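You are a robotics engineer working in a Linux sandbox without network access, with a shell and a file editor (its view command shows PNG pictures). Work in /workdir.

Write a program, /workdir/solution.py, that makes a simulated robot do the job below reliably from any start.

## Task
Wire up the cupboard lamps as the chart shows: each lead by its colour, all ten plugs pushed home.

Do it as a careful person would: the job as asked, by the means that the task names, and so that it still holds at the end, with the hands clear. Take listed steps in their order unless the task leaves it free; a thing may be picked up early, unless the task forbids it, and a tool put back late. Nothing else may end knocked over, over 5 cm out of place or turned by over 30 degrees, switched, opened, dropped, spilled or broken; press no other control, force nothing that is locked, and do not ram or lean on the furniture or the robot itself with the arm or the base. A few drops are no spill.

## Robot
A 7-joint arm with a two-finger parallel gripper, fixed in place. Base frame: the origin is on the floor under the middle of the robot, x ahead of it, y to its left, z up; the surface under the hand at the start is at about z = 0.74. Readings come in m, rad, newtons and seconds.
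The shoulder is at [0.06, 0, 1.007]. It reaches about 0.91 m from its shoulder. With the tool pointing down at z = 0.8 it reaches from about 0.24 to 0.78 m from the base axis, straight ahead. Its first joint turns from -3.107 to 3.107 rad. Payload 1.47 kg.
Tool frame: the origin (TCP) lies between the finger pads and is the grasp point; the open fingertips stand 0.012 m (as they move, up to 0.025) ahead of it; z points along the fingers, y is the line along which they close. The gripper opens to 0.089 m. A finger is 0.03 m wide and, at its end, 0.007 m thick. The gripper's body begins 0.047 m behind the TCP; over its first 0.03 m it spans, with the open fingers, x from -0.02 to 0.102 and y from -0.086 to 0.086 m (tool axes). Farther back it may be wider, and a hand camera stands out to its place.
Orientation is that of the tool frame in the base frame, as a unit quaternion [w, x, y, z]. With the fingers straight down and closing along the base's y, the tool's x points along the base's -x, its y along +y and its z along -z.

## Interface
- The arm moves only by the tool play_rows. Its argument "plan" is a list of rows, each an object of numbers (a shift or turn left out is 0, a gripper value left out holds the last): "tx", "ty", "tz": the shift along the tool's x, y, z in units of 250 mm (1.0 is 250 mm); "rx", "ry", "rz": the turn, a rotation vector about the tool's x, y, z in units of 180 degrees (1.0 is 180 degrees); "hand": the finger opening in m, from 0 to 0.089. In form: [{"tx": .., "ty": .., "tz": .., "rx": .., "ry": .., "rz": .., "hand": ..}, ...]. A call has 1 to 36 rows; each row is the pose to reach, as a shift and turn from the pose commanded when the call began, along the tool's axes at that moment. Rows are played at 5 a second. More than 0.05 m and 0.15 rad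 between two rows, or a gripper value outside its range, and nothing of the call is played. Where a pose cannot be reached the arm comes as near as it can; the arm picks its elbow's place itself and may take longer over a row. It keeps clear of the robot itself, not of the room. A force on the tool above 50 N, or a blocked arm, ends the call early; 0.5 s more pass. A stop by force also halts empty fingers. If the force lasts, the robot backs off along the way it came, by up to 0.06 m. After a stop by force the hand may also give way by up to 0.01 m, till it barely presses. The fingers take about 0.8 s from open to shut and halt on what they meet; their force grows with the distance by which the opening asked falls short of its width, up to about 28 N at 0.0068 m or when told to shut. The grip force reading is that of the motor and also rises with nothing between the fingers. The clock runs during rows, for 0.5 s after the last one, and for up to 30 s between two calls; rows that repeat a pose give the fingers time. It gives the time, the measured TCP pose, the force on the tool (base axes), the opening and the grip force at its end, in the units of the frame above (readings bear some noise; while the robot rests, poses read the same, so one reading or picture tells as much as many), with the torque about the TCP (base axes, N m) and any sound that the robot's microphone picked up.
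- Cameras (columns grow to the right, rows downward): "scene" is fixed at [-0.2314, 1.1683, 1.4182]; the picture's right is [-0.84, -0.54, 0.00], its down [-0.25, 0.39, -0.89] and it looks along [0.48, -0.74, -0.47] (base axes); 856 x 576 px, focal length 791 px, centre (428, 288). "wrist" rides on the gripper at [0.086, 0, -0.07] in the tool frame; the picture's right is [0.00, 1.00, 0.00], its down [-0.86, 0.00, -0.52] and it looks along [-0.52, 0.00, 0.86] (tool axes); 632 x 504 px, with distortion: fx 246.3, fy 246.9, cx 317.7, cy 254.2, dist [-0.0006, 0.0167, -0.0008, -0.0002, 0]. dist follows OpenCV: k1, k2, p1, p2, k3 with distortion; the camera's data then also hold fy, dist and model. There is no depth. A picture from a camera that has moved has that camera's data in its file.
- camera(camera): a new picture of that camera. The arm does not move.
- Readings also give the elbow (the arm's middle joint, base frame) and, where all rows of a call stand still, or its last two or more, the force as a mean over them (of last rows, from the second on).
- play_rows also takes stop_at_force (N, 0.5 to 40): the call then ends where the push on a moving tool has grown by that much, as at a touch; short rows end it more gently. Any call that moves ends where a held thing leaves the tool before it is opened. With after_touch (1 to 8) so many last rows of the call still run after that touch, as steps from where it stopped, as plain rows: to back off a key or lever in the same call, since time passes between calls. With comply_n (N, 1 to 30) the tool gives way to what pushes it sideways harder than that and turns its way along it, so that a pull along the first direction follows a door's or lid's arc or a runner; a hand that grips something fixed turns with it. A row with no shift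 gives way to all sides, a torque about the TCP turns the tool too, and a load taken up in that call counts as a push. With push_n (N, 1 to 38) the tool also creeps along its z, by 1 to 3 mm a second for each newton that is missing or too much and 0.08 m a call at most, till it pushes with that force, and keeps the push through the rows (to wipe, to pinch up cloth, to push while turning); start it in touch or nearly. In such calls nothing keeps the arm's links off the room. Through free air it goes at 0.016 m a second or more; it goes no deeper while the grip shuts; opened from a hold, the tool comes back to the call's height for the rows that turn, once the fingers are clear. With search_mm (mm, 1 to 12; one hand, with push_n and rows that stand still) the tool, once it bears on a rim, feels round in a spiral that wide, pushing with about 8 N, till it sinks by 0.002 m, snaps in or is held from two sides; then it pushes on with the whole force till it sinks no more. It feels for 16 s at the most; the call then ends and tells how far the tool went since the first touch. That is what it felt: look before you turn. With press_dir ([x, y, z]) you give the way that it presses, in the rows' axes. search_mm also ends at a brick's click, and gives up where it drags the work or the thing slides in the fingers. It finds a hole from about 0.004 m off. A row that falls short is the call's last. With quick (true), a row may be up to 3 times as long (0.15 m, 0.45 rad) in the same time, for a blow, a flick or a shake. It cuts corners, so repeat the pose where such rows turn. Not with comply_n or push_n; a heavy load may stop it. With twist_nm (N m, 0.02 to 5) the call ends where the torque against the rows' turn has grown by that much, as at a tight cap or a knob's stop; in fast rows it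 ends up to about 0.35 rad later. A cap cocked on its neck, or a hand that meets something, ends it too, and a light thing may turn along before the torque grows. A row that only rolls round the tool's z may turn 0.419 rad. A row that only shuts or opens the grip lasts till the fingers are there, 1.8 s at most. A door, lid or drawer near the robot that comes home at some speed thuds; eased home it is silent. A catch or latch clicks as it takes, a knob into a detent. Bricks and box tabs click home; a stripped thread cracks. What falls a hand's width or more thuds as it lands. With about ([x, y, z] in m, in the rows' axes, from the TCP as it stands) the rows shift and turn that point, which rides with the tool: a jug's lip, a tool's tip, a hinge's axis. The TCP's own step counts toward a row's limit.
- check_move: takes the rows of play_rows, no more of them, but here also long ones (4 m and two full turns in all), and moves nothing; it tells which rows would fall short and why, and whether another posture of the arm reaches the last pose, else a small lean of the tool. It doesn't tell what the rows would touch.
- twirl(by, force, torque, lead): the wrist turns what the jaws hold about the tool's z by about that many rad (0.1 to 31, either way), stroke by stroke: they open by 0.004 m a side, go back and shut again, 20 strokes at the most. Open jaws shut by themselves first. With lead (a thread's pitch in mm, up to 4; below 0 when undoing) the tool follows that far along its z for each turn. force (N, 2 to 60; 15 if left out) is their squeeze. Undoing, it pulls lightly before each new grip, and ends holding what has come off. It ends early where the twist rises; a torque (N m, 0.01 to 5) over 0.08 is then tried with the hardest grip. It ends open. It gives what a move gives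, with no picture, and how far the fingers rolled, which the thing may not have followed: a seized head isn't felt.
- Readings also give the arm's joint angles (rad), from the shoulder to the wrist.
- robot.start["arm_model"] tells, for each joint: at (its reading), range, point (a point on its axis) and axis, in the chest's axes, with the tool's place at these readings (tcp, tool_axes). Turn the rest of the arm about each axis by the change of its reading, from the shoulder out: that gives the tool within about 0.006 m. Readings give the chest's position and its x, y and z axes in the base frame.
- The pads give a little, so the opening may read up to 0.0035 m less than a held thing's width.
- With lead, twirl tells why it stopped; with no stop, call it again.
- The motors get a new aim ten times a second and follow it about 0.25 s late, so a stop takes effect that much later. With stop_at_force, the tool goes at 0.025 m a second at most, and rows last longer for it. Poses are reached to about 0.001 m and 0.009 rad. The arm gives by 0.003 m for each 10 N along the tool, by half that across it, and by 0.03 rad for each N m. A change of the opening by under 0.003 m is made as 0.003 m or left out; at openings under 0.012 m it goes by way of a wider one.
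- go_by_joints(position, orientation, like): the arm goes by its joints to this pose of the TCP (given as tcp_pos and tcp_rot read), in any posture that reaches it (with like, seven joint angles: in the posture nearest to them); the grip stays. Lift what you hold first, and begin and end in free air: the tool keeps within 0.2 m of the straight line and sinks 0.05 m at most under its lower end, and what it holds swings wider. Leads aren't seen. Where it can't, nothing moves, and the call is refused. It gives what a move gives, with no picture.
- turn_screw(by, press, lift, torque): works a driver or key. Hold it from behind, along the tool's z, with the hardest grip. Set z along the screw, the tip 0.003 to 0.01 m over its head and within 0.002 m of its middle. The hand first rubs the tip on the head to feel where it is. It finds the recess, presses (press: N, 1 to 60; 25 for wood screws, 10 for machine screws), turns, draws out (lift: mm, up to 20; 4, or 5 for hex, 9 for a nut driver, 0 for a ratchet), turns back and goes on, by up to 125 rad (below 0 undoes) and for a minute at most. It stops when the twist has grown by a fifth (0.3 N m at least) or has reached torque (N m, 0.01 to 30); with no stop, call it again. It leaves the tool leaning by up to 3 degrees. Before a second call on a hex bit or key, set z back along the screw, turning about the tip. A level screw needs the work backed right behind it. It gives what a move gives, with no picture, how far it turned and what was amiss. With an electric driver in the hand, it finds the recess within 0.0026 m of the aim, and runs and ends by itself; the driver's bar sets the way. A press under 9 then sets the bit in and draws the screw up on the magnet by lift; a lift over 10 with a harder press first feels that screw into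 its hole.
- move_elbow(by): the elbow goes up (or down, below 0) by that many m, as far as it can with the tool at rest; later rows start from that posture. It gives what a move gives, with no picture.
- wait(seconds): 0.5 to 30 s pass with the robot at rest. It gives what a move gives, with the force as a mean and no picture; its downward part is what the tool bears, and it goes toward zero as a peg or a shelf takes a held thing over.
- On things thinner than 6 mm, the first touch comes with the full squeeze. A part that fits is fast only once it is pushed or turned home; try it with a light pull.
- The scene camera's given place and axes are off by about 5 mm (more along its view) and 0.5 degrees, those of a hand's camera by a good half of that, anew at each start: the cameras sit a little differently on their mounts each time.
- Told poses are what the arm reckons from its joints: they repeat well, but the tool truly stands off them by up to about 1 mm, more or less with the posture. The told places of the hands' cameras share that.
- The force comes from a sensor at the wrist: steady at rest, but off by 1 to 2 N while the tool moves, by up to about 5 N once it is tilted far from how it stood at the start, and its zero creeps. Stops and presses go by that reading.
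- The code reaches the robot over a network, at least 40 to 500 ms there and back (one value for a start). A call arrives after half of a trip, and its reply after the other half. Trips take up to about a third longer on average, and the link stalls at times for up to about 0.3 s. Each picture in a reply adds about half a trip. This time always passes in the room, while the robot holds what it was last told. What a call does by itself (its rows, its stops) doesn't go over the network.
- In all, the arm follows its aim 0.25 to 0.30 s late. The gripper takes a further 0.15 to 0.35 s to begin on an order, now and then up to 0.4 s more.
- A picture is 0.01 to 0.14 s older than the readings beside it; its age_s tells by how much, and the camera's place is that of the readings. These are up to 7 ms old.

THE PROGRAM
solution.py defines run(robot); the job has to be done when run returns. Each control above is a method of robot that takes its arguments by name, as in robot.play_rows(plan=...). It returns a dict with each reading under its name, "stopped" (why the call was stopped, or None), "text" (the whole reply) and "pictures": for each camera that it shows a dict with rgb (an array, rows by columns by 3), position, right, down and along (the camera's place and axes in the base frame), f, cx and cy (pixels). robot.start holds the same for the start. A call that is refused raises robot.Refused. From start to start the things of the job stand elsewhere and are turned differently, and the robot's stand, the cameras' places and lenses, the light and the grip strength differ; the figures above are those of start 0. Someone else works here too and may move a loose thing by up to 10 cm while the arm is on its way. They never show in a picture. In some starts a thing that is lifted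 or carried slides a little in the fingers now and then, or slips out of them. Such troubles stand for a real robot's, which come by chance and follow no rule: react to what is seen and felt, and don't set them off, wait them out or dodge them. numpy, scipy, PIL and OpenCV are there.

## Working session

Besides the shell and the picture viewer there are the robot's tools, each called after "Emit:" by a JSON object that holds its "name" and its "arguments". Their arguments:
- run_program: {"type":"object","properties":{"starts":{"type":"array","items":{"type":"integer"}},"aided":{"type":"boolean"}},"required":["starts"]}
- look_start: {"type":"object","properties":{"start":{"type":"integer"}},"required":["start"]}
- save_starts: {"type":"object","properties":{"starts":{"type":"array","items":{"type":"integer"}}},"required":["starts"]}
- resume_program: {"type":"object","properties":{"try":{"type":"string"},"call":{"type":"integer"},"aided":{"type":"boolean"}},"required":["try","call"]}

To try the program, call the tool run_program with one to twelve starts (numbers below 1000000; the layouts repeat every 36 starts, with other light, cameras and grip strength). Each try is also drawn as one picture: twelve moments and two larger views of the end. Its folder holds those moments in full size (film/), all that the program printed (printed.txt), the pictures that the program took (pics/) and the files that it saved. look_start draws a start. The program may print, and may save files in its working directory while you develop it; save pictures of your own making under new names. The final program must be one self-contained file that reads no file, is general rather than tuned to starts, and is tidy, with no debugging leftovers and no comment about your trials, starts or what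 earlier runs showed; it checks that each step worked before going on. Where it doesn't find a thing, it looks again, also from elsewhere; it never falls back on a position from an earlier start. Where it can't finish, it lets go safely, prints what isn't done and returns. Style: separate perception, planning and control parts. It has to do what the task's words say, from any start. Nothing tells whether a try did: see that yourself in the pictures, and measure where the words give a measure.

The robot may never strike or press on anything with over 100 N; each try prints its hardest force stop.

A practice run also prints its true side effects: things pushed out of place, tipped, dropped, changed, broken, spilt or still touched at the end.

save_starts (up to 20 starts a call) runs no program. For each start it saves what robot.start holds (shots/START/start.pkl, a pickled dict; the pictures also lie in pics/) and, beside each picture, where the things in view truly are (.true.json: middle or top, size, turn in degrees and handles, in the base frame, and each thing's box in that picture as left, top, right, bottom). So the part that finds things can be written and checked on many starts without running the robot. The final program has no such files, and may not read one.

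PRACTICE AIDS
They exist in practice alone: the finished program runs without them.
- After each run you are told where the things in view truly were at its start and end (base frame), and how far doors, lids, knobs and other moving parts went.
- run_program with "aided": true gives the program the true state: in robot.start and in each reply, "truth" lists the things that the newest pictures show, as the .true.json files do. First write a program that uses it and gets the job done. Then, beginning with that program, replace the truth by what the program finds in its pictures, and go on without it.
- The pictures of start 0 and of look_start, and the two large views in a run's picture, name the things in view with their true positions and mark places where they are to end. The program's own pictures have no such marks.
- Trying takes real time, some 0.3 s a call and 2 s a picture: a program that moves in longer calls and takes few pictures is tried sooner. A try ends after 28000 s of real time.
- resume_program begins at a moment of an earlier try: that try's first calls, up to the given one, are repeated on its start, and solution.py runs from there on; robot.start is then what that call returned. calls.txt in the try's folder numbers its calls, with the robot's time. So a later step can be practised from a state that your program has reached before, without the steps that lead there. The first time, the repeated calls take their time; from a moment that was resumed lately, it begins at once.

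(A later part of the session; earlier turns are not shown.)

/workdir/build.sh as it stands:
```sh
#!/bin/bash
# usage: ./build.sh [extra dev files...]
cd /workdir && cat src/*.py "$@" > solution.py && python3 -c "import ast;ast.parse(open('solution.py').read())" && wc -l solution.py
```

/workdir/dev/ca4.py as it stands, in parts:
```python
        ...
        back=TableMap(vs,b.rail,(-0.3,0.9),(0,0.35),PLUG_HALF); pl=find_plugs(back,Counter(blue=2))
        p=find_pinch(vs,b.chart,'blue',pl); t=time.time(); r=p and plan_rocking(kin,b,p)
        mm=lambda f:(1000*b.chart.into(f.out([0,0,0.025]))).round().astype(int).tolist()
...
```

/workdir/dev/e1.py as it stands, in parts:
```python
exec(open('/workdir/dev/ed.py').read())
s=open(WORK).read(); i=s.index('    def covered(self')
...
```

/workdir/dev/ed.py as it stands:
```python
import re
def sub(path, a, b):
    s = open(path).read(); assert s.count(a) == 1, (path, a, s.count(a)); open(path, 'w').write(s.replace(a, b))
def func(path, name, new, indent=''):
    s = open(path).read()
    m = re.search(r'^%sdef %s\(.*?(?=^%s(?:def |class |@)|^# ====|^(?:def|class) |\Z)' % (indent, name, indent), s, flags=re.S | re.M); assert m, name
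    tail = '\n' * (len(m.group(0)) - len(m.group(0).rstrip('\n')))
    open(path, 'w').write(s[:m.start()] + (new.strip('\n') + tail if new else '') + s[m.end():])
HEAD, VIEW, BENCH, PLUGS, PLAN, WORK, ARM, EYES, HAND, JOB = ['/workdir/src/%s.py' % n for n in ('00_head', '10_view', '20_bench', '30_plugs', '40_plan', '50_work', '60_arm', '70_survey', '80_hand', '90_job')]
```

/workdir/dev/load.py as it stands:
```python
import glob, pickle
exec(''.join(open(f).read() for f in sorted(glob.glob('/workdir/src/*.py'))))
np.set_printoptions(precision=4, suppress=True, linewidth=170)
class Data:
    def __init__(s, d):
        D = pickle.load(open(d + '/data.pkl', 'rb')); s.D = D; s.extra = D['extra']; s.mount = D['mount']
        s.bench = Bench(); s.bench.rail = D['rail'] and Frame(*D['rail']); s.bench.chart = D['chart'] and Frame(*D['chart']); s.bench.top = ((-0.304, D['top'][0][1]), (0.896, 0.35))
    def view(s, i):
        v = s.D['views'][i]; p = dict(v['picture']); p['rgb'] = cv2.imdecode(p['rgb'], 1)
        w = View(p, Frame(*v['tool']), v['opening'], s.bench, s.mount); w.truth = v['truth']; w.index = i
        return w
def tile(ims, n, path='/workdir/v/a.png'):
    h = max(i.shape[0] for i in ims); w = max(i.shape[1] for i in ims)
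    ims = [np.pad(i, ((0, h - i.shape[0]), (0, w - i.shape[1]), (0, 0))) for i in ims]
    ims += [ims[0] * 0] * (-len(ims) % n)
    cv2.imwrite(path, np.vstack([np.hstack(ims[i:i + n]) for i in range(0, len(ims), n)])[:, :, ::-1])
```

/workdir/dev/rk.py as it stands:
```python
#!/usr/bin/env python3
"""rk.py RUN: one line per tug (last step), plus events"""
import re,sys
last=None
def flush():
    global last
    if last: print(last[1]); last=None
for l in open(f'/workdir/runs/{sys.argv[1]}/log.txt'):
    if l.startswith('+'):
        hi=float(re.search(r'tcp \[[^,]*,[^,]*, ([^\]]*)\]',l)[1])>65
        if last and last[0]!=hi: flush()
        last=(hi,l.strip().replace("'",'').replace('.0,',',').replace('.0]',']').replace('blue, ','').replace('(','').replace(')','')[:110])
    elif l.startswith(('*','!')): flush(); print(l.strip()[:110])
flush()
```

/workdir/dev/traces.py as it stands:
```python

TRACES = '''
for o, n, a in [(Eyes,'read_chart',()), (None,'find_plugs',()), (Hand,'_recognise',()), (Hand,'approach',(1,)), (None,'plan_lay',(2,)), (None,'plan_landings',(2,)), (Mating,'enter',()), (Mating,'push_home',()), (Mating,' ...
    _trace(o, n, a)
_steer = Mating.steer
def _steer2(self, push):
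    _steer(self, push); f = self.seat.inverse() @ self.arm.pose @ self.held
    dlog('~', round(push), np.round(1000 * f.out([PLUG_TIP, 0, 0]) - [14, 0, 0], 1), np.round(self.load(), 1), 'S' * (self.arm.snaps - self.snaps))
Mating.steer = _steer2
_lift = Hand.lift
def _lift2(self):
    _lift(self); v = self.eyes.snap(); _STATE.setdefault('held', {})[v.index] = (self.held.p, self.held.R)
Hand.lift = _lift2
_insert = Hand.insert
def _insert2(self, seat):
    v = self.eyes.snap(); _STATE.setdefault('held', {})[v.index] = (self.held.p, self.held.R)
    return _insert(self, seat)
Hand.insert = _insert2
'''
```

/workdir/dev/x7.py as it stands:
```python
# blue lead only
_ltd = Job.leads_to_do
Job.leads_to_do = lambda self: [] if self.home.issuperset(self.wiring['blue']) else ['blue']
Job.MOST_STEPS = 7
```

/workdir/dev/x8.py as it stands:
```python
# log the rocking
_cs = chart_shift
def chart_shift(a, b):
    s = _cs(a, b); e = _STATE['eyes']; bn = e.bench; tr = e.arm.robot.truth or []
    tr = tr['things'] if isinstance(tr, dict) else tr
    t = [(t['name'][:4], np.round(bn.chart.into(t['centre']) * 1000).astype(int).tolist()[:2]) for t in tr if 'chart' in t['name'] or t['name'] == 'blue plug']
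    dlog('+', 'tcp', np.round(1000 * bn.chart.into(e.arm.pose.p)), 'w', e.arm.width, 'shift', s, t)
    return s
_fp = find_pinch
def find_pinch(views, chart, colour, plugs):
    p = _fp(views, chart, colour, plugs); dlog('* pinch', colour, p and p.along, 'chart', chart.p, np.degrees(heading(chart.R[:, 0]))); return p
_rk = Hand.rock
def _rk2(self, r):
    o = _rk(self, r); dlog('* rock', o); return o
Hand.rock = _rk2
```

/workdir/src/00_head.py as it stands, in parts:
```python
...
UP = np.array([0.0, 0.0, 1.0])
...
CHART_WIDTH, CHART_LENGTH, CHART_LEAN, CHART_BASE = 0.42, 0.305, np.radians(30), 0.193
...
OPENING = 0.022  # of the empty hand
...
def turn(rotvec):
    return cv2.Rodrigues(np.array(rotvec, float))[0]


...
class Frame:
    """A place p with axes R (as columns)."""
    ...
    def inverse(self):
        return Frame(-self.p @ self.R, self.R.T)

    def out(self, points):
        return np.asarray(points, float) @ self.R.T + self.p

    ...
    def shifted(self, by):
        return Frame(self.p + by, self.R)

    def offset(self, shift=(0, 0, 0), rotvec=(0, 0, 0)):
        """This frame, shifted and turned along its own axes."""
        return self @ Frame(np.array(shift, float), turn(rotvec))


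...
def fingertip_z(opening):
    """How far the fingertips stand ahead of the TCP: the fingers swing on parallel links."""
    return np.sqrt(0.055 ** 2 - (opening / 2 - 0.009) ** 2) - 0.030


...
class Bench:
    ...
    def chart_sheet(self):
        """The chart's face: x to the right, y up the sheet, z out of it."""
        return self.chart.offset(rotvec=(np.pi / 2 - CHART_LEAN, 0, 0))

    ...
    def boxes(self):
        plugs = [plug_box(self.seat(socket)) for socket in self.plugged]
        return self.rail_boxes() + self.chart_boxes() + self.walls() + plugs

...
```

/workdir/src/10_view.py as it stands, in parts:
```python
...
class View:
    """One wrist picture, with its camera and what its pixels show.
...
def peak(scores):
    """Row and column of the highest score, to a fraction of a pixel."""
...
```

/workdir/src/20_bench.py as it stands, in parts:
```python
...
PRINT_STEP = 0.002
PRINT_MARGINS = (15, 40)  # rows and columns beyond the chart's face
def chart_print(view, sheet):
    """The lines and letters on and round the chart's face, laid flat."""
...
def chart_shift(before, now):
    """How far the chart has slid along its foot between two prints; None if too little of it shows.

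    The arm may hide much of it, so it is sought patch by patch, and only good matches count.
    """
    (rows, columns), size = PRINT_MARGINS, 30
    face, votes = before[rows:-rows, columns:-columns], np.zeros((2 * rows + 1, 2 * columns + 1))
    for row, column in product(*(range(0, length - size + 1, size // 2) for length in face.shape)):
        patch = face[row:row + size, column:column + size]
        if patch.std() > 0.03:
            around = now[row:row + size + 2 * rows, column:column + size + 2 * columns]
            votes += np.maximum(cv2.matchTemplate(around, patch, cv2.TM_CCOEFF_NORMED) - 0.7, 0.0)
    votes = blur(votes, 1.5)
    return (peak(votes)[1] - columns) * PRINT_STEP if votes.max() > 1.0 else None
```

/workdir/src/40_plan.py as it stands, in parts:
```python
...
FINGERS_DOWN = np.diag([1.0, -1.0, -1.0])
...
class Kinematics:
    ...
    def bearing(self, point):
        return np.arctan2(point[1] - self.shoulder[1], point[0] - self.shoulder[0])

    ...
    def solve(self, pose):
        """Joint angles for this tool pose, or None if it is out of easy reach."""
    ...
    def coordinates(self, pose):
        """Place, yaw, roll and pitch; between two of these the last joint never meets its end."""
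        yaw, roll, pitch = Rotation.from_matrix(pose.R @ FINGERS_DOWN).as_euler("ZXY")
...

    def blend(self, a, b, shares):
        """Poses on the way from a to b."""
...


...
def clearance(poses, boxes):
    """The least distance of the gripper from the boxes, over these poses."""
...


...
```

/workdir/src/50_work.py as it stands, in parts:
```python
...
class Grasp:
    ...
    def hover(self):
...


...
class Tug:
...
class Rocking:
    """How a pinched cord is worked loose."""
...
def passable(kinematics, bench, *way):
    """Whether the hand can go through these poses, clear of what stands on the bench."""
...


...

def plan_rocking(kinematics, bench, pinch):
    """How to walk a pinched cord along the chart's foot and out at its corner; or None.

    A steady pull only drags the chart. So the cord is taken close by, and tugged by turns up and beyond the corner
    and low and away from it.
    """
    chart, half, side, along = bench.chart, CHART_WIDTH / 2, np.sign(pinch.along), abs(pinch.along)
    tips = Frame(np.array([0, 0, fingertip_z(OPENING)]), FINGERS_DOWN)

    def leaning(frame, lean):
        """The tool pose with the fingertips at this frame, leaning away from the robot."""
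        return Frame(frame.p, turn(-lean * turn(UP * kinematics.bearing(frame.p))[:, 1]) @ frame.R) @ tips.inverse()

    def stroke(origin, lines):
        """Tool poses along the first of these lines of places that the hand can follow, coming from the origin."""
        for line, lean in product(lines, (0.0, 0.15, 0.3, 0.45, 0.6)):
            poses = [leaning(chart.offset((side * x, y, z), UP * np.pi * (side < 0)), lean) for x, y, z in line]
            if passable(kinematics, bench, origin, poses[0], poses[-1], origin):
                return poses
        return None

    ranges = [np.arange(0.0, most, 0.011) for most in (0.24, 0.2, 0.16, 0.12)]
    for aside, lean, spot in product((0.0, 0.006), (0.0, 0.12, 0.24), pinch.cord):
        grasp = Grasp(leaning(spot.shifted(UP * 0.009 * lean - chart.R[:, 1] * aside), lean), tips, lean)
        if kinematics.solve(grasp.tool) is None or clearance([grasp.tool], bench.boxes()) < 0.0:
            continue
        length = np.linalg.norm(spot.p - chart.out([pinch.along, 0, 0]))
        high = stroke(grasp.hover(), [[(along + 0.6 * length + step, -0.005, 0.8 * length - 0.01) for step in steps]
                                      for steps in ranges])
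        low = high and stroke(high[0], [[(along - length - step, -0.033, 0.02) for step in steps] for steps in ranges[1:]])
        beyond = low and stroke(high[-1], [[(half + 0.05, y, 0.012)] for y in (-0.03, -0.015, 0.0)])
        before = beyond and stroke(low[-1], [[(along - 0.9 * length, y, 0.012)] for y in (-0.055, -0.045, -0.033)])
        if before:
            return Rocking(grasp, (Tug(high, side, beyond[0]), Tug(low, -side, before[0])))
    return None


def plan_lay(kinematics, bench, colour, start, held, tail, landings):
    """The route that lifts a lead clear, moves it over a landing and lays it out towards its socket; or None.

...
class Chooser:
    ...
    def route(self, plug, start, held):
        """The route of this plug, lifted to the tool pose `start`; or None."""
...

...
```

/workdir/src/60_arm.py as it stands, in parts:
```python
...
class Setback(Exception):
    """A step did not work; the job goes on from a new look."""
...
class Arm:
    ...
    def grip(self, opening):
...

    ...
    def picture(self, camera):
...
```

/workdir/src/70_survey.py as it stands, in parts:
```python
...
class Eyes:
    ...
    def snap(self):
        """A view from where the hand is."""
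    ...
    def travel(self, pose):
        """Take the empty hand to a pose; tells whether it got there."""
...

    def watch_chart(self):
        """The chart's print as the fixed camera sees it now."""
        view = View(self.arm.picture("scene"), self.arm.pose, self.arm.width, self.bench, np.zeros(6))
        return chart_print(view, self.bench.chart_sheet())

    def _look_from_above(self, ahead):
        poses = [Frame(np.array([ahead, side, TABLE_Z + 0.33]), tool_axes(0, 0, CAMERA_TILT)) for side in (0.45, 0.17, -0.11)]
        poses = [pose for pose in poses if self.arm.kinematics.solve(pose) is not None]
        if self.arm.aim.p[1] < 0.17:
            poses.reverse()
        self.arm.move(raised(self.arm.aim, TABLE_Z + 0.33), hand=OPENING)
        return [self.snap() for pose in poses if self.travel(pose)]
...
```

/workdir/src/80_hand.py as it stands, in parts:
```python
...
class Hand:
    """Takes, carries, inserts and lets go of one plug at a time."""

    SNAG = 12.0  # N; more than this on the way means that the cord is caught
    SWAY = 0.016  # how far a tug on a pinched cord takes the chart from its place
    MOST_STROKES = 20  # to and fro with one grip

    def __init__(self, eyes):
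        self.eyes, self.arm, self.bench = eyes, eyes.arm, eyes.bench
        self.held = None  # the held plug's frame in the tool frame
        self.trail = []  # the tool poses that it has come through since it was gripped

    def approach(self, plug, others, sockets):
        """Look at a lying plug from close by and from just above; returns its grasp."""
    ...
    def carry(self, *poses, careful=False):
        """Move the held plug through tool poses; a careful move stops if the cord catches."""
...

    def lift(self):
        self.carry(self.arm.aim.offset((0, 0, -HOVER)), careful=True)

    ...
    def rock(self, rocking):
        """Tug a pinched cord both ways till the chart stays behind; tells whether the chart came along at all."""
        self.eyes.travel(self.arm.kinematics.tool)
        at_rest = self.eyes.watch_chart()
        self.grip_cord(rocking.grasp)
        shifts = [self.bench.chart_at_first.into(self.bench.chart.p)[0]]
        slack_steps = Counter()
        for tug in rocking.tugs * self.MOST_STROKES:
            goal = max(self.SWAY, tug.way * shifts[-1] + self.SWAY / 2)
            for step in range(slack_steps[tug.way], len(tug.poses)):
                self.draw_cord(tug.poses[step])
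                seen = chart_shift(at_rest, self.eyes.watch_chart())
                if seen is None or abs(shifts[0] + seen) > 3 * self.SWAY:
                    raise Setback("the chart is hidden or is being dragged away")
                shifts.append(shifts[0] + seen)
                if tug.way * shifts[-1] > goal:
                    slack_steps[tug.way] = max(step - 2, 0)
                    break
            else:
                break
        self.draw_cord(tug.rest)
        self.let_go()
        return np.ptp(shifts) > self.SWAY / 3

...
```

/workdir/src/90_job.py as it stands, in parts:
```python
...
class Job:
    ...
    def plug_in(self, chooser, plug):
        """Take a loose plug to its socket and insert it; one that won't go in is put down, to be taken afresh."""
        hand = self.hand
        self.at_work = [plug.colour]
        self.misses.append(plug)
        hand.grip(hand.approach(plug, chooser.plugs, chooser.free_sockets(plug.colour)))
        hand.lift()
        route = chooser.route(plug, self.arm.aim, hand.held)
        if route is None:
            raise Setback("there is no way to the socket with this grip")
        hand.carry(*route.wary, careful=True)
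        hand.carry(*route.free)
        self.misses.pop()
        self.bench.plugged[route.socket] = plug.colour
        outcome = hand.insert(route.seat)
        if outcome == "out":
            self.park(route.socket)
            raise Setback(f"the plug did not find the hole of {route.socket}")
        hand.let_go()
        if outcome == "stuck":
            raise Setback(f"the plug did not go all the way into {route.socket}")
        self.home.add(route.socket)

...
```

View /workdir/v/a.png

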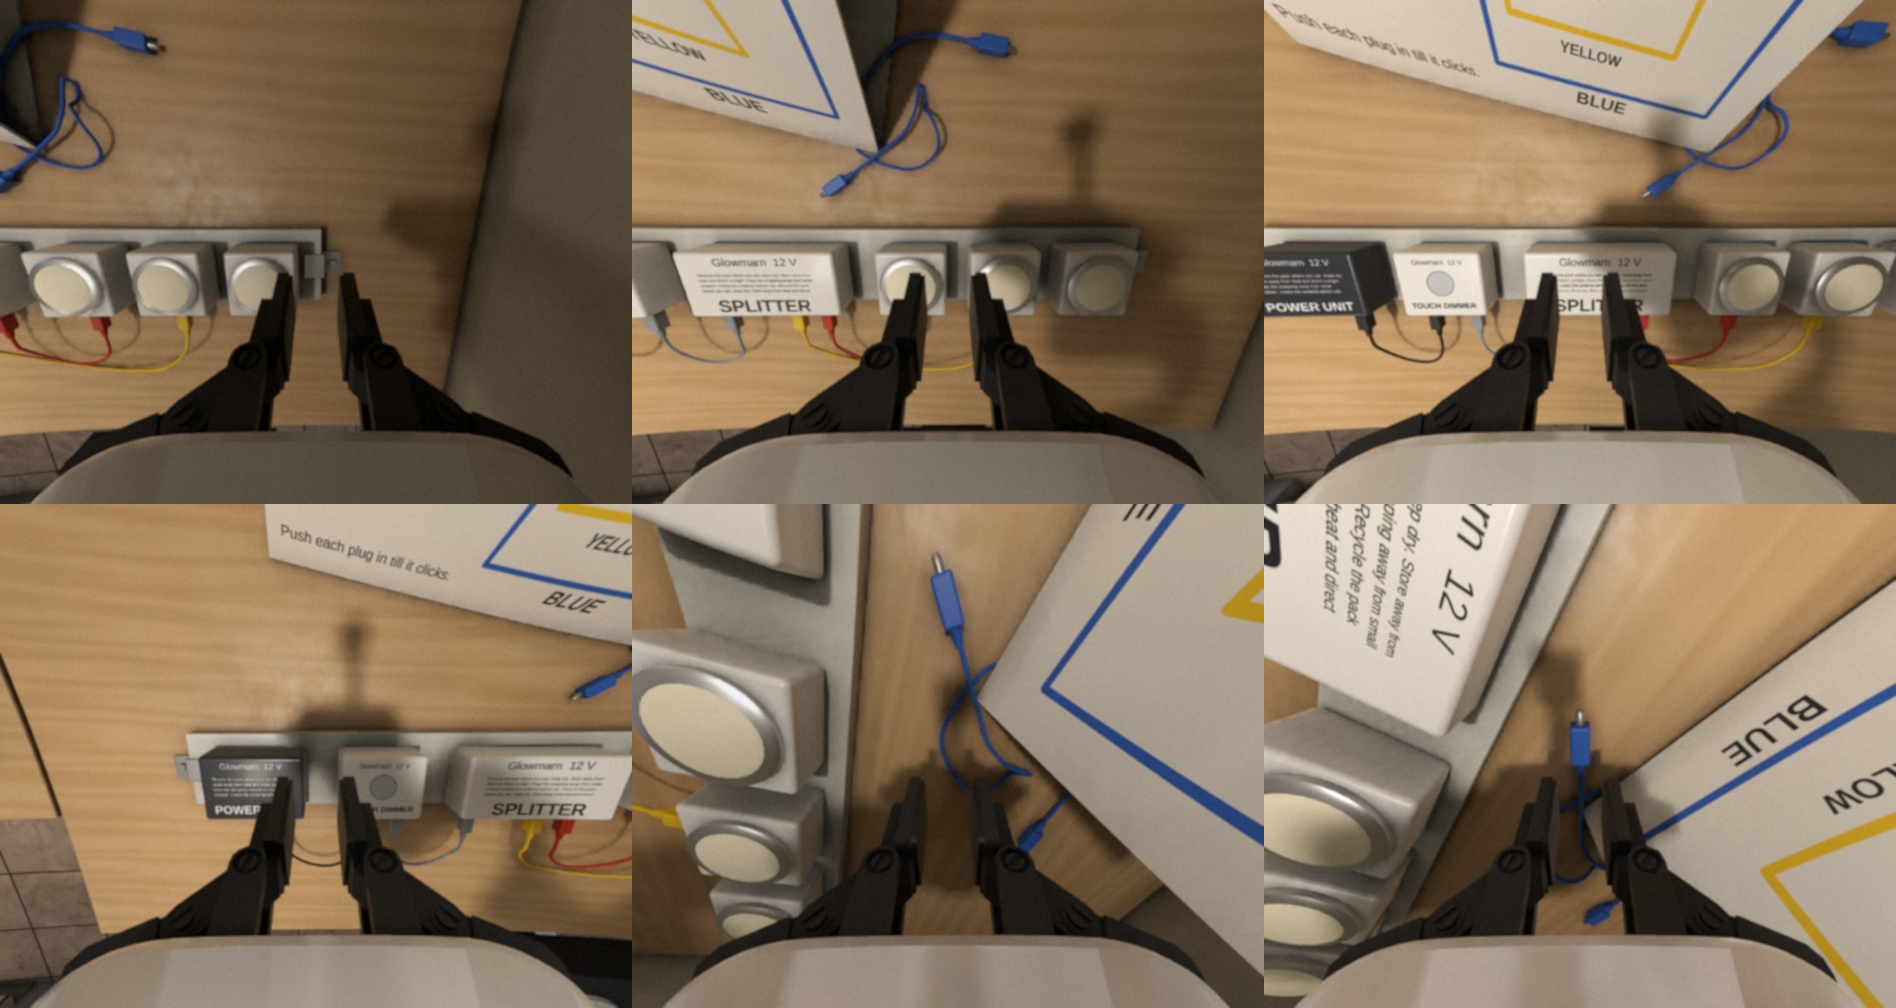

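```bash
cd /workdir; for r in 039_start68 039_start104 039_start41 040_start68; do echo == $r; python3 dev/rk.py $r | sed 's/wiri, //; s/shift //; s/tcp //' | cut -c1-100 | head -64; done
```

```text
== 039_start68
* pinch blue 0.135 chart [0.6825, 0.3229, 0.74] -98.9888
+ [203, -5, 92] w 0.0028 0.0233 [[56, -20], [396, 82], [29, 98]]
+ [22, -39, 44] w 0.0024 -0.0184 [[-140, -14], [370, 91], [-14, 90]]
+ [225, -5, 92] w 0.002 0.0264 [[75, -10], [369, 78], [31, 97]]
+ [22, -39, 44] w 0.002 -0.0166 [[-142, -23], [368, 93], [-12, 91]]
+ [237, -5, 92] w 0.0016 0.0207 [[87, -11], [368, 80], [26, 98]]
+ [21, -39, 44] w 0.0012 -0.0158 [[-142, -21], [368, 92], [-10, 93]]
+ [258, -5, 92] w 0.0012 0.0171 [[109, -10], [351, 79], [23, 99]]
+ [22, -39, 44] w 0.0012 -0.0163 [[-141, -19], [362, 94], [-10, 95]]
+ [269, -5, 92] w 0.0012 0.0175 [[119, -13], [364, 83], [24, 102]]
+ [22, -40, 44] w 0.0012 -0.0167 [[-142, -20], [361, 97], [-9, 97]]
* rock True
* pinch blue 0.161 chart [0.6881, 0.3462, 0.74] -103.4888
+ [241, -5, 106] w 0.002 0.0509 [[120, -11], [389, 119], [59, 98]]
+ [32, -41, 42] w 0.002 0.0063 [[-113, -19], [369, 121], [11, 86]]
+ [262, -5, 106] w 0.002 0.0491 [[141, -7], [384, 116], [56, 98]]
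+ [33, -41, 42] w 0.002 0.008 [[-113, -18], [370, 123], [13, 87]]
+ [273, -4, 107] w 0.002 0.0494 [[152, -9], [394, 120], [57, 98]]
+ [21, -41, 42] w 0.002 0.0005 [[-123, -16], [362, 114], [7, 89]]
+ [284, -5, 106] w 0.002 0.0436 [[162, -7], [381, 112], [51, 100]]
+ [22, -41, 43] w 0.002 0.0032 [[-122, -13], [364, 114], [10, 92]]
+ [306, -5, 107] w 0.002 0.05 [[186, -6], [372, 113], [59, 102]]
+ [21, -41, 42] w 0.002 0.0074 [[-123, -11], [358, 122], [15, 95]]
* rock True
* pinch blue 0.176 chart [0.6852, 0.3426, 0.74] -106.9888
! step  SETBACK the fingers did not close on the cord
* pinch blue 0.177 chart [0.6853, 0.3429, 0.74] -106.9888
! step  SETBACK the pinched cord is out of reach
* pinch blue 0.175 chart [0.685, 0.3425, 0.74] -106.9888
! step  SETBACK the pinched cord is out of reach
* pinch blue 0.176 chart [0.6849, 0.3428, 0.74] -106.9888
! step  SETBACK the pinched cord is out of reach
* pinch blue 0.176 chart [0.6851, 0.3424, 0.74] -106.9888
! step  SETBACK the pinched cord is out of reach
== 039_start104
* pinch blue 0.136 chart [0.6838, 0.325, 0.74] -99.4926
+ [204, -5, 92] w 0.0027 0.0254 [[58, -22], [401, 89], [32, 97]]
+ [22, -38, 44] w 0.0023 -0.0156 [[-140, -19], [371, 96], [-11, 89]]
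+ [216, -5, 92] w 0.0023 0.0215 [[67, -8], [372, 81], [28, 95]]
+ [11, -39, 44] w 0.0023 -0.0217 [[-149, -12], [359, 94], [-16, 91]]
+ [238, -5, 92] w 0.0021 0.0254 [[89, -10], [359, 80], [32, 97]]
+ [11, -39, 44] w 0.0021 -0.0197 [[-151, -23], [357, 92], [-12, 92]]
+ [259, -5, 92] w 0.0017 0.0262 [[111, -16], [353, 82], [34, 99]]
+ [12, -39, 44] w 0.0013 -0.0159 [[-151, -25], [357, 93], [-8, 95]]
+ [292, -5, 92] w 0.0004 0.0258 [[144, -7], [363, 85], [35, 100]]
+ [0, -38, 44] w 0.0004 -0.0227 [[-162, -22], [348, 92], [-12, 97]]
* rock True
* pinch blue 0.158 chart [0.6909, 0.353, 0.74] -105.4926
+ [277, -5, 114] w 0.0023 0.0497 [[161, -1], [377, 121], [56, 95]]
+ [21, -40, 42] w 0.0023 0.0094 [[-124, -10], [350, 139], [15, 89]]
+ [286, -5, 113] w 0.0023 0.0493 [[171, -4], [376, 123], [55, 94]]
+ [21, -41, 43] w 0.0023 0.012 [[-122, -9], [359, 126], [18, 90]]
+ [309, -6, 113] w 0.0023 0.056 [[193, -3], [369, 120], [62, 95]]
+ [9, -40, 43] w 0.0023 0.0089 [[-133, -4], [335, 136], [15, 91]]
+ [320, -5, 114] w 0.0023 0.0518 [[205, -4], [358, 126], [59, 96]]
+ [10, -40, 42] w 0.0023 0.0122 [[-132, -1], [327, 144], [20, 94]]
+ [331, -5, 114] w 0.0023 0.0554 [[216, -3], [361, 142], [63, 99]]
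+ [-2, -41, 43] w 0.0023 0.0071 [[-141, 4], [313, 142], [16, 96]]
* rock True
* pinch blue 0.175 chart [0.6915, 0.3547, 0.74] -111.4926
! step  SETBACK the pinched cord is out of reach
* pinch blue 0.175 chart [0.6915, 0.3548, 0.74] -111.4926
! step  SETBACK the pinched cord is out of reach
* pinch blue 0.175 chart [0.6916, 0.3544, 0.74] -111.4926
! step  SETBACK the pinched cord is out of reach
* pinch blue 0.175 chart [0.6916, 0.3547, 0.74] -111.4926
! step  SETBACK the pinched cord is out of reach
* pinch blue 0.175 chart [0.6914, 0.3548, 0.74] -111.4926
! step  SETBACK the pinched cord is out of reach
== 039_start41
* pinch blue 0.184 chart [0.8487, 0.2587, 0.74] -100.041
+ [275, -8, 93] w 0.0012 0.018 [[-13, -70], [329, 56], [24, 97]]
+ [58, -42, 43] w 0.0007 -0.025 [[-138, -131], [259, 57], [-24, 92]]
+ [320, -8, 92] w 0.0005 0.0243 [[32, -67], [308, 106], [33, 100]]
! step  SETBACK the pinched cord could not be moved
* pinch blue 0.192 chart [0.848, 0.2242, 0.74] -98.041
! step  SETBACK the pinched cord is out of reach
* pinch blue 0.192 chart [0.8477, 0.2245, 0.74] -98.041
! step  SETBACK the pinched cord is out of reach
* pinch blue 0.192 chart [0.8478, 0.2245, 0.74] -98.041
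! step  SETBACK the pinched cord is out of reach
* pinch blue 0.193 chart [0.8478, 0.2245, 0.74] -98.041
! step  SETBACK the pinched cord is out of reach
* pinch blue 0.192 chart [0.8476, 0.2244, 0.74] -98.041
! step  SETBACK the pinched cord is out of reach
* pinch blue 0.192 chart [0.8477, 0.2243, 0.74] -98.041
! step  SETBACK the pinched cord is out of reach
== 040_start68
* pinch blue 0.136 chart [0.6823, 0.325, 0.74] -99.0011
+ [30, -38, 45] w 0.0024 -0.0153 [[-124, -75], [383, 94], [-9, 91]]
+ [192, -5, 93] w 0.0024 0.0354 [[58, -16], [383, 81], [41, 97]]
+ [19, -38, 44] w 0.002 -0.0207 [[-140, -12], [365, 92], [-16, 85]]
+ [201, -5, 97] w 0.002 0.0301 [[70, -13], [372, 80], [36, 98]]
+ [19, -38, 45] w 0.002 -0.0209 [[-139, -12], [366, 93], [-14, 90]]
+ [221, -5, 106] w 0.002 0.0315 [[94, -11], [369, 81], [38, 99]]
+ [8, -38, 44] w 0.0016 -0.0254 [[-149, -9], [355, 93], [-17, 91]]
+ [251, -5, 120] w 0.0008 0.02 [[130, -24], [360, 100], [29, 102]]
! step  SETBACK the fingers did not close on the cord
* pinch blue 0.156 chart [0.683, 0.3157, 0.74] -99.5011
! step  SETBACK the fingers met something above the cord
* pinch blue 0.156 chart [0.6833, 0.3159, 0.74] -99.5011
! step  SETBACK the fingers met something above the cord
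* pinch blue 0.157 chart [0.6839, 0.3148, 0.74] -99.0011
+ [20, -38, 45] w 0.0028 -0.034 [[-161, -11], [327, 110], [-29, 90]]
+ [201, -6, 87] w 0.0028 0.0205 [[44, -15], [349, 103], [25, 97]]
+ [20, -38, 44] w 0.0028 -0.0269 [[-161, -9], [320, 111], [-23, 81]]
+ [210, -4, 91] w 0.0028 0.0106 [[55, -10], [335, 108], [17, 100]]
+ [9, -38, 45] w 0.0028 -0.0309 [[-169, 3], [317, 114], [-23, 94]]
+ [231, -5, 100] w 0.0028 0.016 [[78, -7], [337, 115], [24, 103]]
+ [9, -38, 45] w 0.0028 -0.0295 [[-168, 7], [312, 117], [-20, 97]]
+ [240, -5, 104] w 0.0028 0.0122 [[88, -6], [351, 128], [21, 104]]
+ [-2, -38, 44] w 0.0028 -0.0323 [[-180, 7], [297, 110], [-23, 90]]
+ [250, -5, 108] w 0.0028 0.0148 [[99, -7], [328, 126], [24, 104]]
+ [-1, -39, 45] w 0.0028 -0.0292 [[-177, 12], [295, 120], [-17, 101]]
+ [260, -5, 113] w 0.0028 0.0118 [[111, -7], [320, 138], [22, 107]]
+ [-1, -38, 44] w 0.0028 -0.0266 [[-175, 17], [289, 128], [-13, 104]]
+ [270, -5, 117] w 0.0028 0.0111 [[122, -4], [311, 146], [23, 110]]
+ [-12, -38, 44] w 0.0028 -0.0323 [[-184, 23], [277, 123], [-16, 108]]
+ [280, -5, 122] w 0.0028 0.0082 [[134, -4], [302, 149], [22, 114]]
+ [-13, -38, 44] w 0.0028 -0.0313 [[-183, 27], [273, 124], [-14, 110]]
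+ [300, -5, 130] w 0.0028 0.0168 [[158, -3], [297, 165], [33, 117]]
+ [-12, -38, 45] w 0.0028 -0.026 [[-182, 29], [266, 126], [-8, 112]]
+ [310, -5, 135] w 0.0028 0.0156 [[170, -3], [289, 161], [32, 118]]
+ [-23, -38, 45] w 0.0028 -0.0294 [[-192, 29], [258, 114], [-12, 110]]
+ [320, -5, 140] w 0.0028 0.0091 [[185, -11], [272, 150], [25, 116]]
+ [-24, -37, 45] w 0.0028 -0.0264 [[-192, 30], [252, 116], [-9, 112]]
+ [329, -5, 144] w 0.0028 0.0072 [[198, -9], [261, 150], [24, 118]]
+ [-35, -38, 44] w 0.0028 -0.0303 [[-203, 30], [241, 107], [-14, 110]]
+ [349, -4, 153] w 0.0028 0.0156 [[222, -9], [253, 155], [33, 119]]
+ [-45, -38, 45] w 0.0028 -0.0318 [[-213, 31], [202, 101], [-17, 103]]
+ [339, -5, 148] w 0.0028 0.0083 [[210, -20], [242, 141], [22, 113]]
+ [-35, -38, 45] w 0.0028 -0.0272 [[-203, 29], [204, 111], [-12, 106]]
+ [340, -5, 148] w 0.0028 0.0094 [[210, -18], [242, 143], [23, 113]]
+ [-45, -38, 44] w 0.0028 -0.0322 [[-214, 31], [201, 105], [-17, 105]]
+ [339, -5, 148] w 0.0028 0.0078 [[210, -20], [243, 138], [21, 113]]
+ [-46, -38, 45] w 0.0028 -0.0326 [[-214, 31], [194, 107], [-18, 106]]
+ [339, -5, 148] w 0.0028 0.0076 [[210, -18], [242, 140], [21, 114]]
+ [-45, -38, 44] w 0.0028 -0.0318 [[-215, 30], [198, 107], [-17, 106]]
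+ [350, -5, 153] w 0.0028 0.0188 [[223, -15], [252, 143], [33, 113]]
+ [-46, -37, 45] w 0.0028 -0.0286 [[-216, 28], [203, 105], [-15, 104]]
+ [339, -4, 148] w 0.0028 0.0091 [[210, -17], [242, 136], [22, 111]]
+ [-45, -38, 45] w 0.0028 -0.03 [[-216, 28], [200, 106], [-16, 105]]
+ [340, -5, 148] w 0.0028 0.0074 [[210, -18], [240, 136], [21, 112]]
+ [-45, -37, 45] w 0.0028 -0.0275 [[-216, 28], [200, 108], [-13, 105]]
+ [349, -5, 153] w 0.0028 0.0184 [[223, -15], [251, 137], [31, 111]]
+ [-56, -38, 44] w 0.0028 -0.03 [[-225, 27], [199, 96], [-16, 102]]
+ [340, -4, 148] w 0.0028 0.0073 [[209, -18], [240, 129], [19, 109]]
+ [-56, -38, 44] w 0.0028 -0.0299 [[-225, 27], [198, 101], [-17, 104]]
+ [339, -5, 148] w 0.0028 0.0071 [[210, -19], [239, 130], [19, 109]]
+ [-57, -38, 44] w 0.0028 -0.0314 [[-227, 27], [198, 100], [-18, 102]]
+ [349, -5, 152] w 0.0028 0.0162 [[223, -17], [249, 131], [28, 109]]
+ [-56, -38, 44] w 0.0028 -0.0278 [[-227, 25], [197, 100], [-15, 101]]
```

```bash
cd /workdir; python3 - <<'E'
exec(open('/workdir/dev/ed.py').read())
func(WORK,'plan_rocking','''
def plan_rocking(kinematics, bench, pinch):
    """How to walk a pinched cord along the chart's foot and out at its corner; or None.

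    A steady pull only drags the chart. So the cord is taken close by, and tugged by turns up and beyond the corner
    and low and away from it. The fingers point the way of each tug, lest it draw the cord out over their tips.
    """
    chart, half, side, along = bench.chart, CHART_WIDTH / 2, np.sign(pinch.along), abs(pinch.along)
    tips = Frame(np.array([0, 0, fingertip_z(OPENING)]), FINGERS_DOWN)

    def leaning(frame, lean):
        """The tool pose with the fingertips at this frame, leaning away from the robot."""
        return Frame(frame.p, turn(-lean * turn(UP * kinematics.bearing(frame.p))[:, 1]) @ frame.R) @ tips.inverse()

    def stroke(origin, lines, pitches=(0.0,)):
        """Tool poses along the first of these lines of places that the hand can follow, coming from the origin."""
        for line, pitch, lean in product(lines, pitches, (0.0, 0.15, 0.3, 0.45, 0.6)):
            frames = [chart.offset((side * x, y, z), UP * np.pi * (side < 0)) for x, y, z in line]
            poses = [leaning(frame.offset(rotvec=(0, -pitch, 0)), lean) for frame in frames]
            if passable(kinematics, bench, origin, poses[0], poses[-1], origin):
                return poses
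        return None

    ranges = [np.arange(0.0, most, 0.011) for most in (0.32, 0.28, 0.24, 0.2, 0.16, 0.12)]
    for aside, lean, spot in product((0.0, 0.006), (0.0, 0.12, 0.24), pinch.cord):
        grasp = Grasp(leaning(spot.shifted(UP * 0.009 * lean - chart.R[:, 1] * aside), lean), tips, lean)
        if kinematics.solve(grasp.tool) is None or clearance([grasp.tool], bench.boxes()) < 0.0:
            continue
        length = np.linalg.norm(spot.p - chart.out([pinch.along, 0, 0]))
        high = stroke(grasp.hover(), [[(along + 0.6 * length + step, -0.005, 0.8 * length - 0.01) for step in steps]
                                      for steps in ranges], (0.75, 0.5))
        low = high and stroke(high[0], [[(along - length - step, -0.033, 0.02) for step in steps] for steps in ranges[3:]],
                              (-0.2, 0.0))
        beyond = low and stroke(high[-1], [[(half + 0.05, y, 0.012)] for y in (-0.03, -0.015, 0.0)])
        before = beyond and stroke(low[-1], [[(along - 0.9 * length, y, 0.012)] for y in (-0.055, -0.045, -0.033)])
        if before:
            return Rocking(grasp, (Tug(high, side, beyond[0]), Tug(low, -side, before[0])))
    return None
''')
sub(HAND,"MOST_STROKES = 20","MOST_STROKES = 30")
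E
cat dev/ca4.py; cat dev/rk.py
```

```text
exec(open('/workdir/dev/load.py').read())
import re,sys,os,time
src=open('/workdir/dev/ca1.py').read()
exec(src[src.index('def back_sets'):src.index('for d in sys.argv')])
for d in sys.argv[1:]:
    if not os.path.exists(d+'/data.pkl'): continue
    bs=back_sets(d)
    if not bs: continue
    D=Data(d); b=D.bench; s=int(d.split('start')[-1]); kin=Kinematics(pickle.load(open(f'/workdir/shots/{s%36}/start.pkl','rb')))
    for last in bs[:1]:
        b.chart=find_chart([D.view(i) for i in range(last-6,last-3)],b)
        if b.chart is None: continue
        vs=[D.view(i) for i in range(last-3,last+1)]
        back=TableMap(vs,b.rail,(-0.3,0.9),(0,0.35),PLUG_HALF); pl=find_plugs(back,Counter(blue=2))
        p=find_pinch(vs,b.chart,'blue',pl); t=time.time(); r=p and plan_rocking(kin,b,p)
        mm=lambda f:(1000*b.chart.into(f.out([0,0,0.025]))).round().astype(int).tolist()
        if p: print(d[5:],s%36,last,round(float(p.along),3),r and (r.grasp.cost,mm(r.grasp.tool),'fresh',mm(r.fresh),'lean',np.round([np.arccos(-q.R[2,2]) for q in (r.low.poses[0],r.high.poses[0],r.rest)],2),'low',len(r.low.poses),[mm(x) for x in r.low.poses[::5]+r.low.poses[-1:]],'high',len(r.high.poses),mm(r.high.poses[0]),mm(r.high.poses[-1])),round(time.time()-t,1),flush=True)
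#!/usr/bin/env python3
"""rk.py RUN: one line per tug (last step), plus events"""
import re,sys
last=None
def flush():
    global last
    if last: print(last[1]); last=None
for l in open(f'/workdir/runs/{sys.argv[1]}/log.txt'):
    if l.startswith('+'):
        hi=float(re.search(r'tcp \[[^,]*,[^,]*, ([^\]]*)\]',l)[1])>65
        if last and last[0]!=hi: flush()
        last=(hi,l.strip().replace("'",'').replace('.0,',',').replace('.0]',']').replace('blue, ','').replace('(','').replace(')','')[:110])
    elif l.startswith(('*','!')): flush(); print(l.strip()[:110])
flush()
```

```bash
cd /workdir; python3 - <<'E'
s=open('dev/ca4.py').read()
i=s.index("        if p: print(")
s=s[:i]+"        yp=lambda f:np.round(np.degrees(kin.coordinates(f)[4:])).tolist()\n        if p: print(d[5:],s%36,round(float(p.along),3),r and (r.grasp.cost,mm(r.grasp.tool),[(len(t.poses),mm(t.poses[0]),mm(t.poses[-1]),yp(t.poses[0])) for t in r.tugs]),round(time.time()-t,1),flush=True)\n"
open('dev/ca4.py','w').write(s)
E
python3 dev/ca4.py runs/033_start41 runs/033_start68 runs/033_start96 runs/039_start104 runs/033_start77
cat >> dev/x8.py <<'E'
_dc = Hand.draw_cord
def _dc2(self, pose):
    if np.linalg.norm(pose.p - self.arm.aim.p) > 0.05: self.eyes.snap()
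    _dc(self, pose)
Hand.draw_cord = _dc2
E
```

```text
033_start41 5 0.184 (0.24, [94, -37, 2], [(30, [242, -5, 68], [561, -5, 68], [25.0, 37.0]), (15, [87, -33, 20], [-67, -33, 20], [23.0, -22.0])]) 0.3
033_start68 32 0.136 (0.0, [46, -33, 0], [(30, [194, -5, 67], [513, -5, 67], [0.0, 43.0]), (19, [40, -33, 20], [-158, -33, 20], [7.0, -16.0])]) 0.1
033_start96 24 -0.198 (0.0, [-108, -25, 0], [(22, [-254, -5, 65], [-485, -5, 65], [-28.0, 49.0]), (19, [-105, -33, 20], [93, -33, 20], [0.0, -11.0])]) 0.3
039_start104 32 0.135 (0.0, [45, -34, 0], [(30, [193, -5, 67], [512, -5, 67], [0.0, 43.0]), (19, [39, -33, 20], [-159, -33, 20], [7.0, -17.0])]) 0.1
033_start77 5 0.181 (0.24, [81, -41, 2], [(30, [246, -5, 76], [565, -5, 76], [25.0, 37.0]), (15, [73, -33, 20], [-81, -33, 20], [23.0, -23.0])]) 0.6
```

```bash
cd /workdir; python3 - <<'E'
exec(open('/workdir/dev/ed.py').read())
sub(BENCH,'''"""How far the chart has slid along its foot between two prints; None if too little of it shows.''','''"""How far the chart has moved along its foot and up its face between two prints; None if too little of it shows.''')
sub(BENCH,"return (peak(votes)[1] - columns) * PRINT_STEP if","return (peak(votes) - PRINT_MARGINS)[::-1] * PRINT_STEP if")
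func(EYES,'watch_chart','''
    def watch_chart(self):
        """Take the hand out of the fixed camera's way; returns a function that tells how the chart has moved since."""
        def print_now():
            view = View(self.arm.picture("scene"), self.arm.pose, self.arm.width, self.bench, np.zeros(6))
            return chart_print(view, self.bench.chart_sheet())

        self.travel(self.arm.kinematics.tool)
        at_rest = print_now()
        return lambda: chart_shift(at_rest, print_now())
''','    ')
sub(HAND,"""        self.eyes.travel(self.arm.kinematics.tool)
        at_rest = self.eyes.watch_chart()
""","""        watch = self.eyes.watch_chart()
""")
sub(HAND,"""                seen = chart_shift(at_rest, self.eyes.watch_chart())
                if seen is None or abs(shifts[0] + seen) > 3 * self.SWAY:
                    raise Setback("the chart is hidden or is being dragged away")
                shifts.append(shifts[0] + seen)
""","""                seen = watch()
                if seen is None or abs(shifts[0] + seen[0]) > 3 * self.SWAY:
                    raise Setback("the chart is hidden or is being dragged away")
                shifts.append(shifts[0] + seen[0])
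""")
sub(HAND,'''    def lift(self):
''','''    def carry_past_chart(self, watch, *poses):
        """Carry in short steps, and stop if the chart comes along; tells whether it stayed."""
        for pose in poses:
            count = int(np.linalg.norm(pose.p - self.arm.aim.p) / self.SWAY) + 1
            for step in self.arm.kinematics.blend(self.arm.aim, pose, np.arange(1, count + 1) / count):
                self.carry(step, careful=True)
                seen = watch()
                if seen is not None and np.linalg.norm(seen) > self.SWAY / 2:
                    return False
        return True

    def lift(self):
''')
sub(JOB,"""        self.misses.append(plug)
        hand.grip(""","""        self.misses.append(plug)
        watch = self.eyes.watch_chart() if self.rockings[plug.colour] else None
        hand.grip(""")
sub(JOB,"""        hand.carry(*route.wary, careful=True)
""","""        if watch is None:
            hand.carry(*route.wary, careful=True)
        elif not hand.carry_past_chart(watch, *route.wary):
            self.rockings[plug.colour] += 1
            self.unpinched.discard(plug.colour)
            raise Setback("the chart still holds the cord")
""")
s=open('dev/x8.py').read().replace("'shift', s,","'shift', s if s is None else round(s[0], 3),"); open('dev/x8.py','w').write(s)
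E
./build.sh dev/traces.py dev/x7.py dev/x8.py dev/hook.py
```

```text
2221 solution.py
```

Emit:
{"name": "run_program", "arguments": {"starts": [68,41,60], "aided": true}}

```text
start 68: the program ran to its end; ended at 905 s after 642 calls; force stops 0; side effects: none; picture: runs/049_start68/film.png
truly, at the start (base frame, m): black lead middle [0.407, 0.352, 0.743]; black plug middle [0.407, 0.454, 0.746], turned -89.0 degrees; black plug middle [0.406, 0.251, 0.746], turned -89.0 degrees; grey lead middle [0.365, 0.516, 0.743]; grey plug middle [0.415, 0.605, 0.746], turned -120.0 degrees; grey plug middle [0.315, 0.428, 0.746], turned -122.0 degrees; red lead middle [0.442, -0.012, 0.743]; red plug middle [0.441, 0.1, 0.746], turned -95.0 degrees; red plug middle [0.442, -0.124, 0.746], turned -91.0 degrees; yellow lead middle [0.377, 0.027, 0.743]; yellow plug middle [0.361, 0.214, 0.746], turned -170.0 degrees; yellow plug middle [0.392, -0.159, 0.746], turned -155.0 degrees; blue lead middle [0.67, 0.177, 0.744]; blue plug middle [0.62, 0.443, 0.746], turned 65.0 degrees; blue plug middle [0.716, -0.089, 0.746], turned 124.0 degrees
truly, at the end (base frame, m): black lead middle [0.407, 0.352, 0.743]; black plug middle [0.407, 0.454, 0.746], turned -89.0 degrees; black plug middle [0.406, 0.251, 0.746], turned -89.0 degrees; grey lead middle [0.365, 0.516, 0.743]; grey plug middle [0.415, 0.605, 0.746], turned -120.0 degrees; grey plug middle [0.315, 0.428, 0.746], turned -122.0 degrees; red lead middle [0.442, -0.012, 0.743]; red plug middle [0.441, 0.1, 0.746], turned -95.0 degrees; red plug middle [0.442, -0.124, 0.746], turned -91.0 degrees; yellow lead middle [0.377, 0.027, 0.743]; yellow plug middle [0.361, 0.214, 0.746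], turned -170.0 degrees; yellow plug middle [0.392, -0.159, 0.746], turned -155.0 degrees; blue lead middle [0.631, 0.164, 0.765]; blue plug middle [0.624, 0.263, 0.746], turned -96.0 degrees; blue plug middle [0.71, 0.015, 0.746], turned -170.0 degrees; wiring chart middle [0.771, 0.312, 0.873], turned -108.0 degrees
Setback with blue: the pinched cord could not be moved.
Setback with blue: the chart still holds the cord.
Setback with blue: the chart still holds the cord.
Setback with blue: the chart still holds the cord.
Setback with blue: the chart still holds the cord.
Setback with blue: the chart still holds the cord.
Setback with blue: the chart still holds the cord.
Not done: no plug is home in power unit OUT, dimmer IN, dimmer OUT, splitter IN, splitter A, splitter B, splitter C, sink lamp, rack lamp, coffee lamp.

start 41: the program ran to its end; ended at 417 s after 251 calls; force stops 0; side effects: none; picture: runs/049_start41/film.png
truly, at the start (base frame, m): black lead middle [0.579, 0.491, 0.743]; black plug middle [0.571, 0.592, 0.746], turned -84.0 degrees; black plug middle [0.588, 0.39, 0.746], turned -84.0 degrees; grey lead middle [0.475, 0.367, 0.743]; grey plug middle [0.507, 0.464, 0.746], turned -109.0 degrees; grey plug middle [0.442, 0.271, 0.746], turned -111.0 degrees; red lead middle [0.53, 0.153, 0.743]; red plug middle [0.528, 0.265, 0.746], turned -95.0 degrees; red plug middle [0.531, 0.041, 0.746], turned -90.0 degrees; yellow lead middle [0.505, 0.156, 0.743]; yellow plug middle [0.505, 0.342, 0.746], turned -174.0 degrees; yellow plug middle [0.506, -0.031, 0.746], turned -160.0 degrees; blue lead middle [0.795, 0.208, 0.743]; blue plug middle [0.757, 0.477, 0.746], turned -119.0 degrees; blue plug middle [0.836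, -0.058, 0.746], turned -67.0 degrees
truly, at the end (base frame, m): black lead middle [0.579, 0.491, 0.743]; black plug middle [0.571, 0.592, 0.746], turned -84.0 degrees; black plug middle [0.588, 0.39, 0.746], turned -84.0 degrees; grey lead middle [0.475, 0.367, 0.743]; grey plug middle [0.507, 0.464, 0.746], turned -109.0 degrees; grey plug middle [0.442, 0.271, 0.746], turned -111.0 degrees; red lead middle [0.53, 0.153, 0.743]; red plug middle [0.528, 0.265, 0.746], turned -95.0 degrees; red plug middle [0.531, 0.041, 0.746], turned -90.0 degrees; yellow lead middle [0.505, 0.156, 0.743]; yellow plug middle [0.505, 0.342, 0.746], turned -174.0 degrees; yellow plug middle [0.506, -0.031, 0.746], turned -160.0 degrees; blue lead middle [0.813, 0.12, 0.759]; blue plug middle [0.779, 0.318, 0.746], turned 57.0 degrees; blue plug middle [0.897, 0.014, 0.746], turned -140.0 degrees
Setback with blue: the pinched cord could not be moved.
Setback with blue: no plug that can be taken is in sight.
Setback with blue: no plug that can be taken is in sight.
Setback with blue: no plug that can be taken is in sight.
Setback with blue: no plug that can be taken is in sight.
Setback with blue: no plug that can be taken is in sight.
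Setback with blue: no plug that can be taken is in sight.
Not done: no plug is home in power unit OUT, dimmer IN, dimmer OUT, splitter IN, splitter A, splitter B, splitter C, sink lamp, rack lamp, coffee lamp.

start 60: the program ran to its end; ended at 444 s after 258 calls; force stops 0; side effects: none; picture: runs/049_start60/film.png
truly, at the start (base frame, m): black lead middle [0.428, 0.48, 0.743]; black plug middle [0.42, 0.582, 0.746], turned -84.0 degrees; black plug middle [0.437, 0.379, 0.746], turned -84.0 degrees; grey lead middle [0.33, 0.431, 0.743]; grey plug middle [0.354, 0.53, 0.746], turned -104.0 degrees; grey plug middle [0.307, 0.332, 0.746], turned -106.0 degrees; red lead middle [0.391, 0.211, 0.743]; red plug middle [0.384, 0.322, 0.746], turned -170.0 degrees; red plug middle [0.396, 0.099, 0.746], turned 176.0 degrees; yellow lead middle [0.411, 0.072, 0.743]; yellow plug middle [0.409, 0.258, 0.746], turned -170.0 degrees; yellow plug middle [0.405, -0.115, 0.746], turned -175.0 degrees; blue lead middle [0.626, 0.202, 0.743]; blue plug middle [0.684, 0.462, 0.747], turned -122.0 degrees; blue plug middle [0.596, -0.067, 0.746], turned 73.0 degrees; wiring chart middle [0.763, 0.212, 0.873], turned -85.0 degrees
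truly, at the end (base frame, m): black lead middle [0.428, 0.48, 0.743]; black plug middle [0.42, 0.582, 0.746], turned -84.0 degrees; black plug middle [0.437, 0.379, 0.746], turned -84.0 degrees; grey lead middle [0.33, 0.431, 0.743]; grey plug middle [0.354, 0.53, 0.746], turned -104.0 degrees; grey plug middle [0.307, 0.332, 0.746], turned -106.0 degrees; red lead middle [0.391, 0.211, 0.743]; red plug middle [0.384, 0.322, 0.746], turned -170.0 degrees; red plug middle [0.396, 0.099, 0.746], turned 176.0 degrees; yellow lead middle [0.411, 0.072, 0.743]; yellow plug middle [0.409, 0.258, 0.746], turned -170.0 degrees; yellow plug middle [0.405, -0.115, 0.746], turned -175.0 degrees; blue lead middle [0.651, 0.471, 0.745]; blue plug middle [0.662, 0.596, 0.746], turned 92.0 degrees; basket divider middle [0.585, 0.934, 0.809], turned -90.0 degrees; basket divider middle [0.585, 0.984, 0.809], turned -90.0 degrees
Setback with blue: no plug that can be taken is in sight.
Setback with blue: no plug that can be taken is in sight.
Setback with blue: no plug that can be taken is in sight.
Setback with blue: no plug that can be taken is in sight.
Setback with blue: no plug that can be taken is in sight.
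Setback with blue: no plug that can be taken is in sight.
Not done: no plug is home in power unit OUT, dimmer IN, dimmer OUT, splitter IN, splitter A, splitter B, splitter C, sink lamp, rack lamp, coffee lamp.
```

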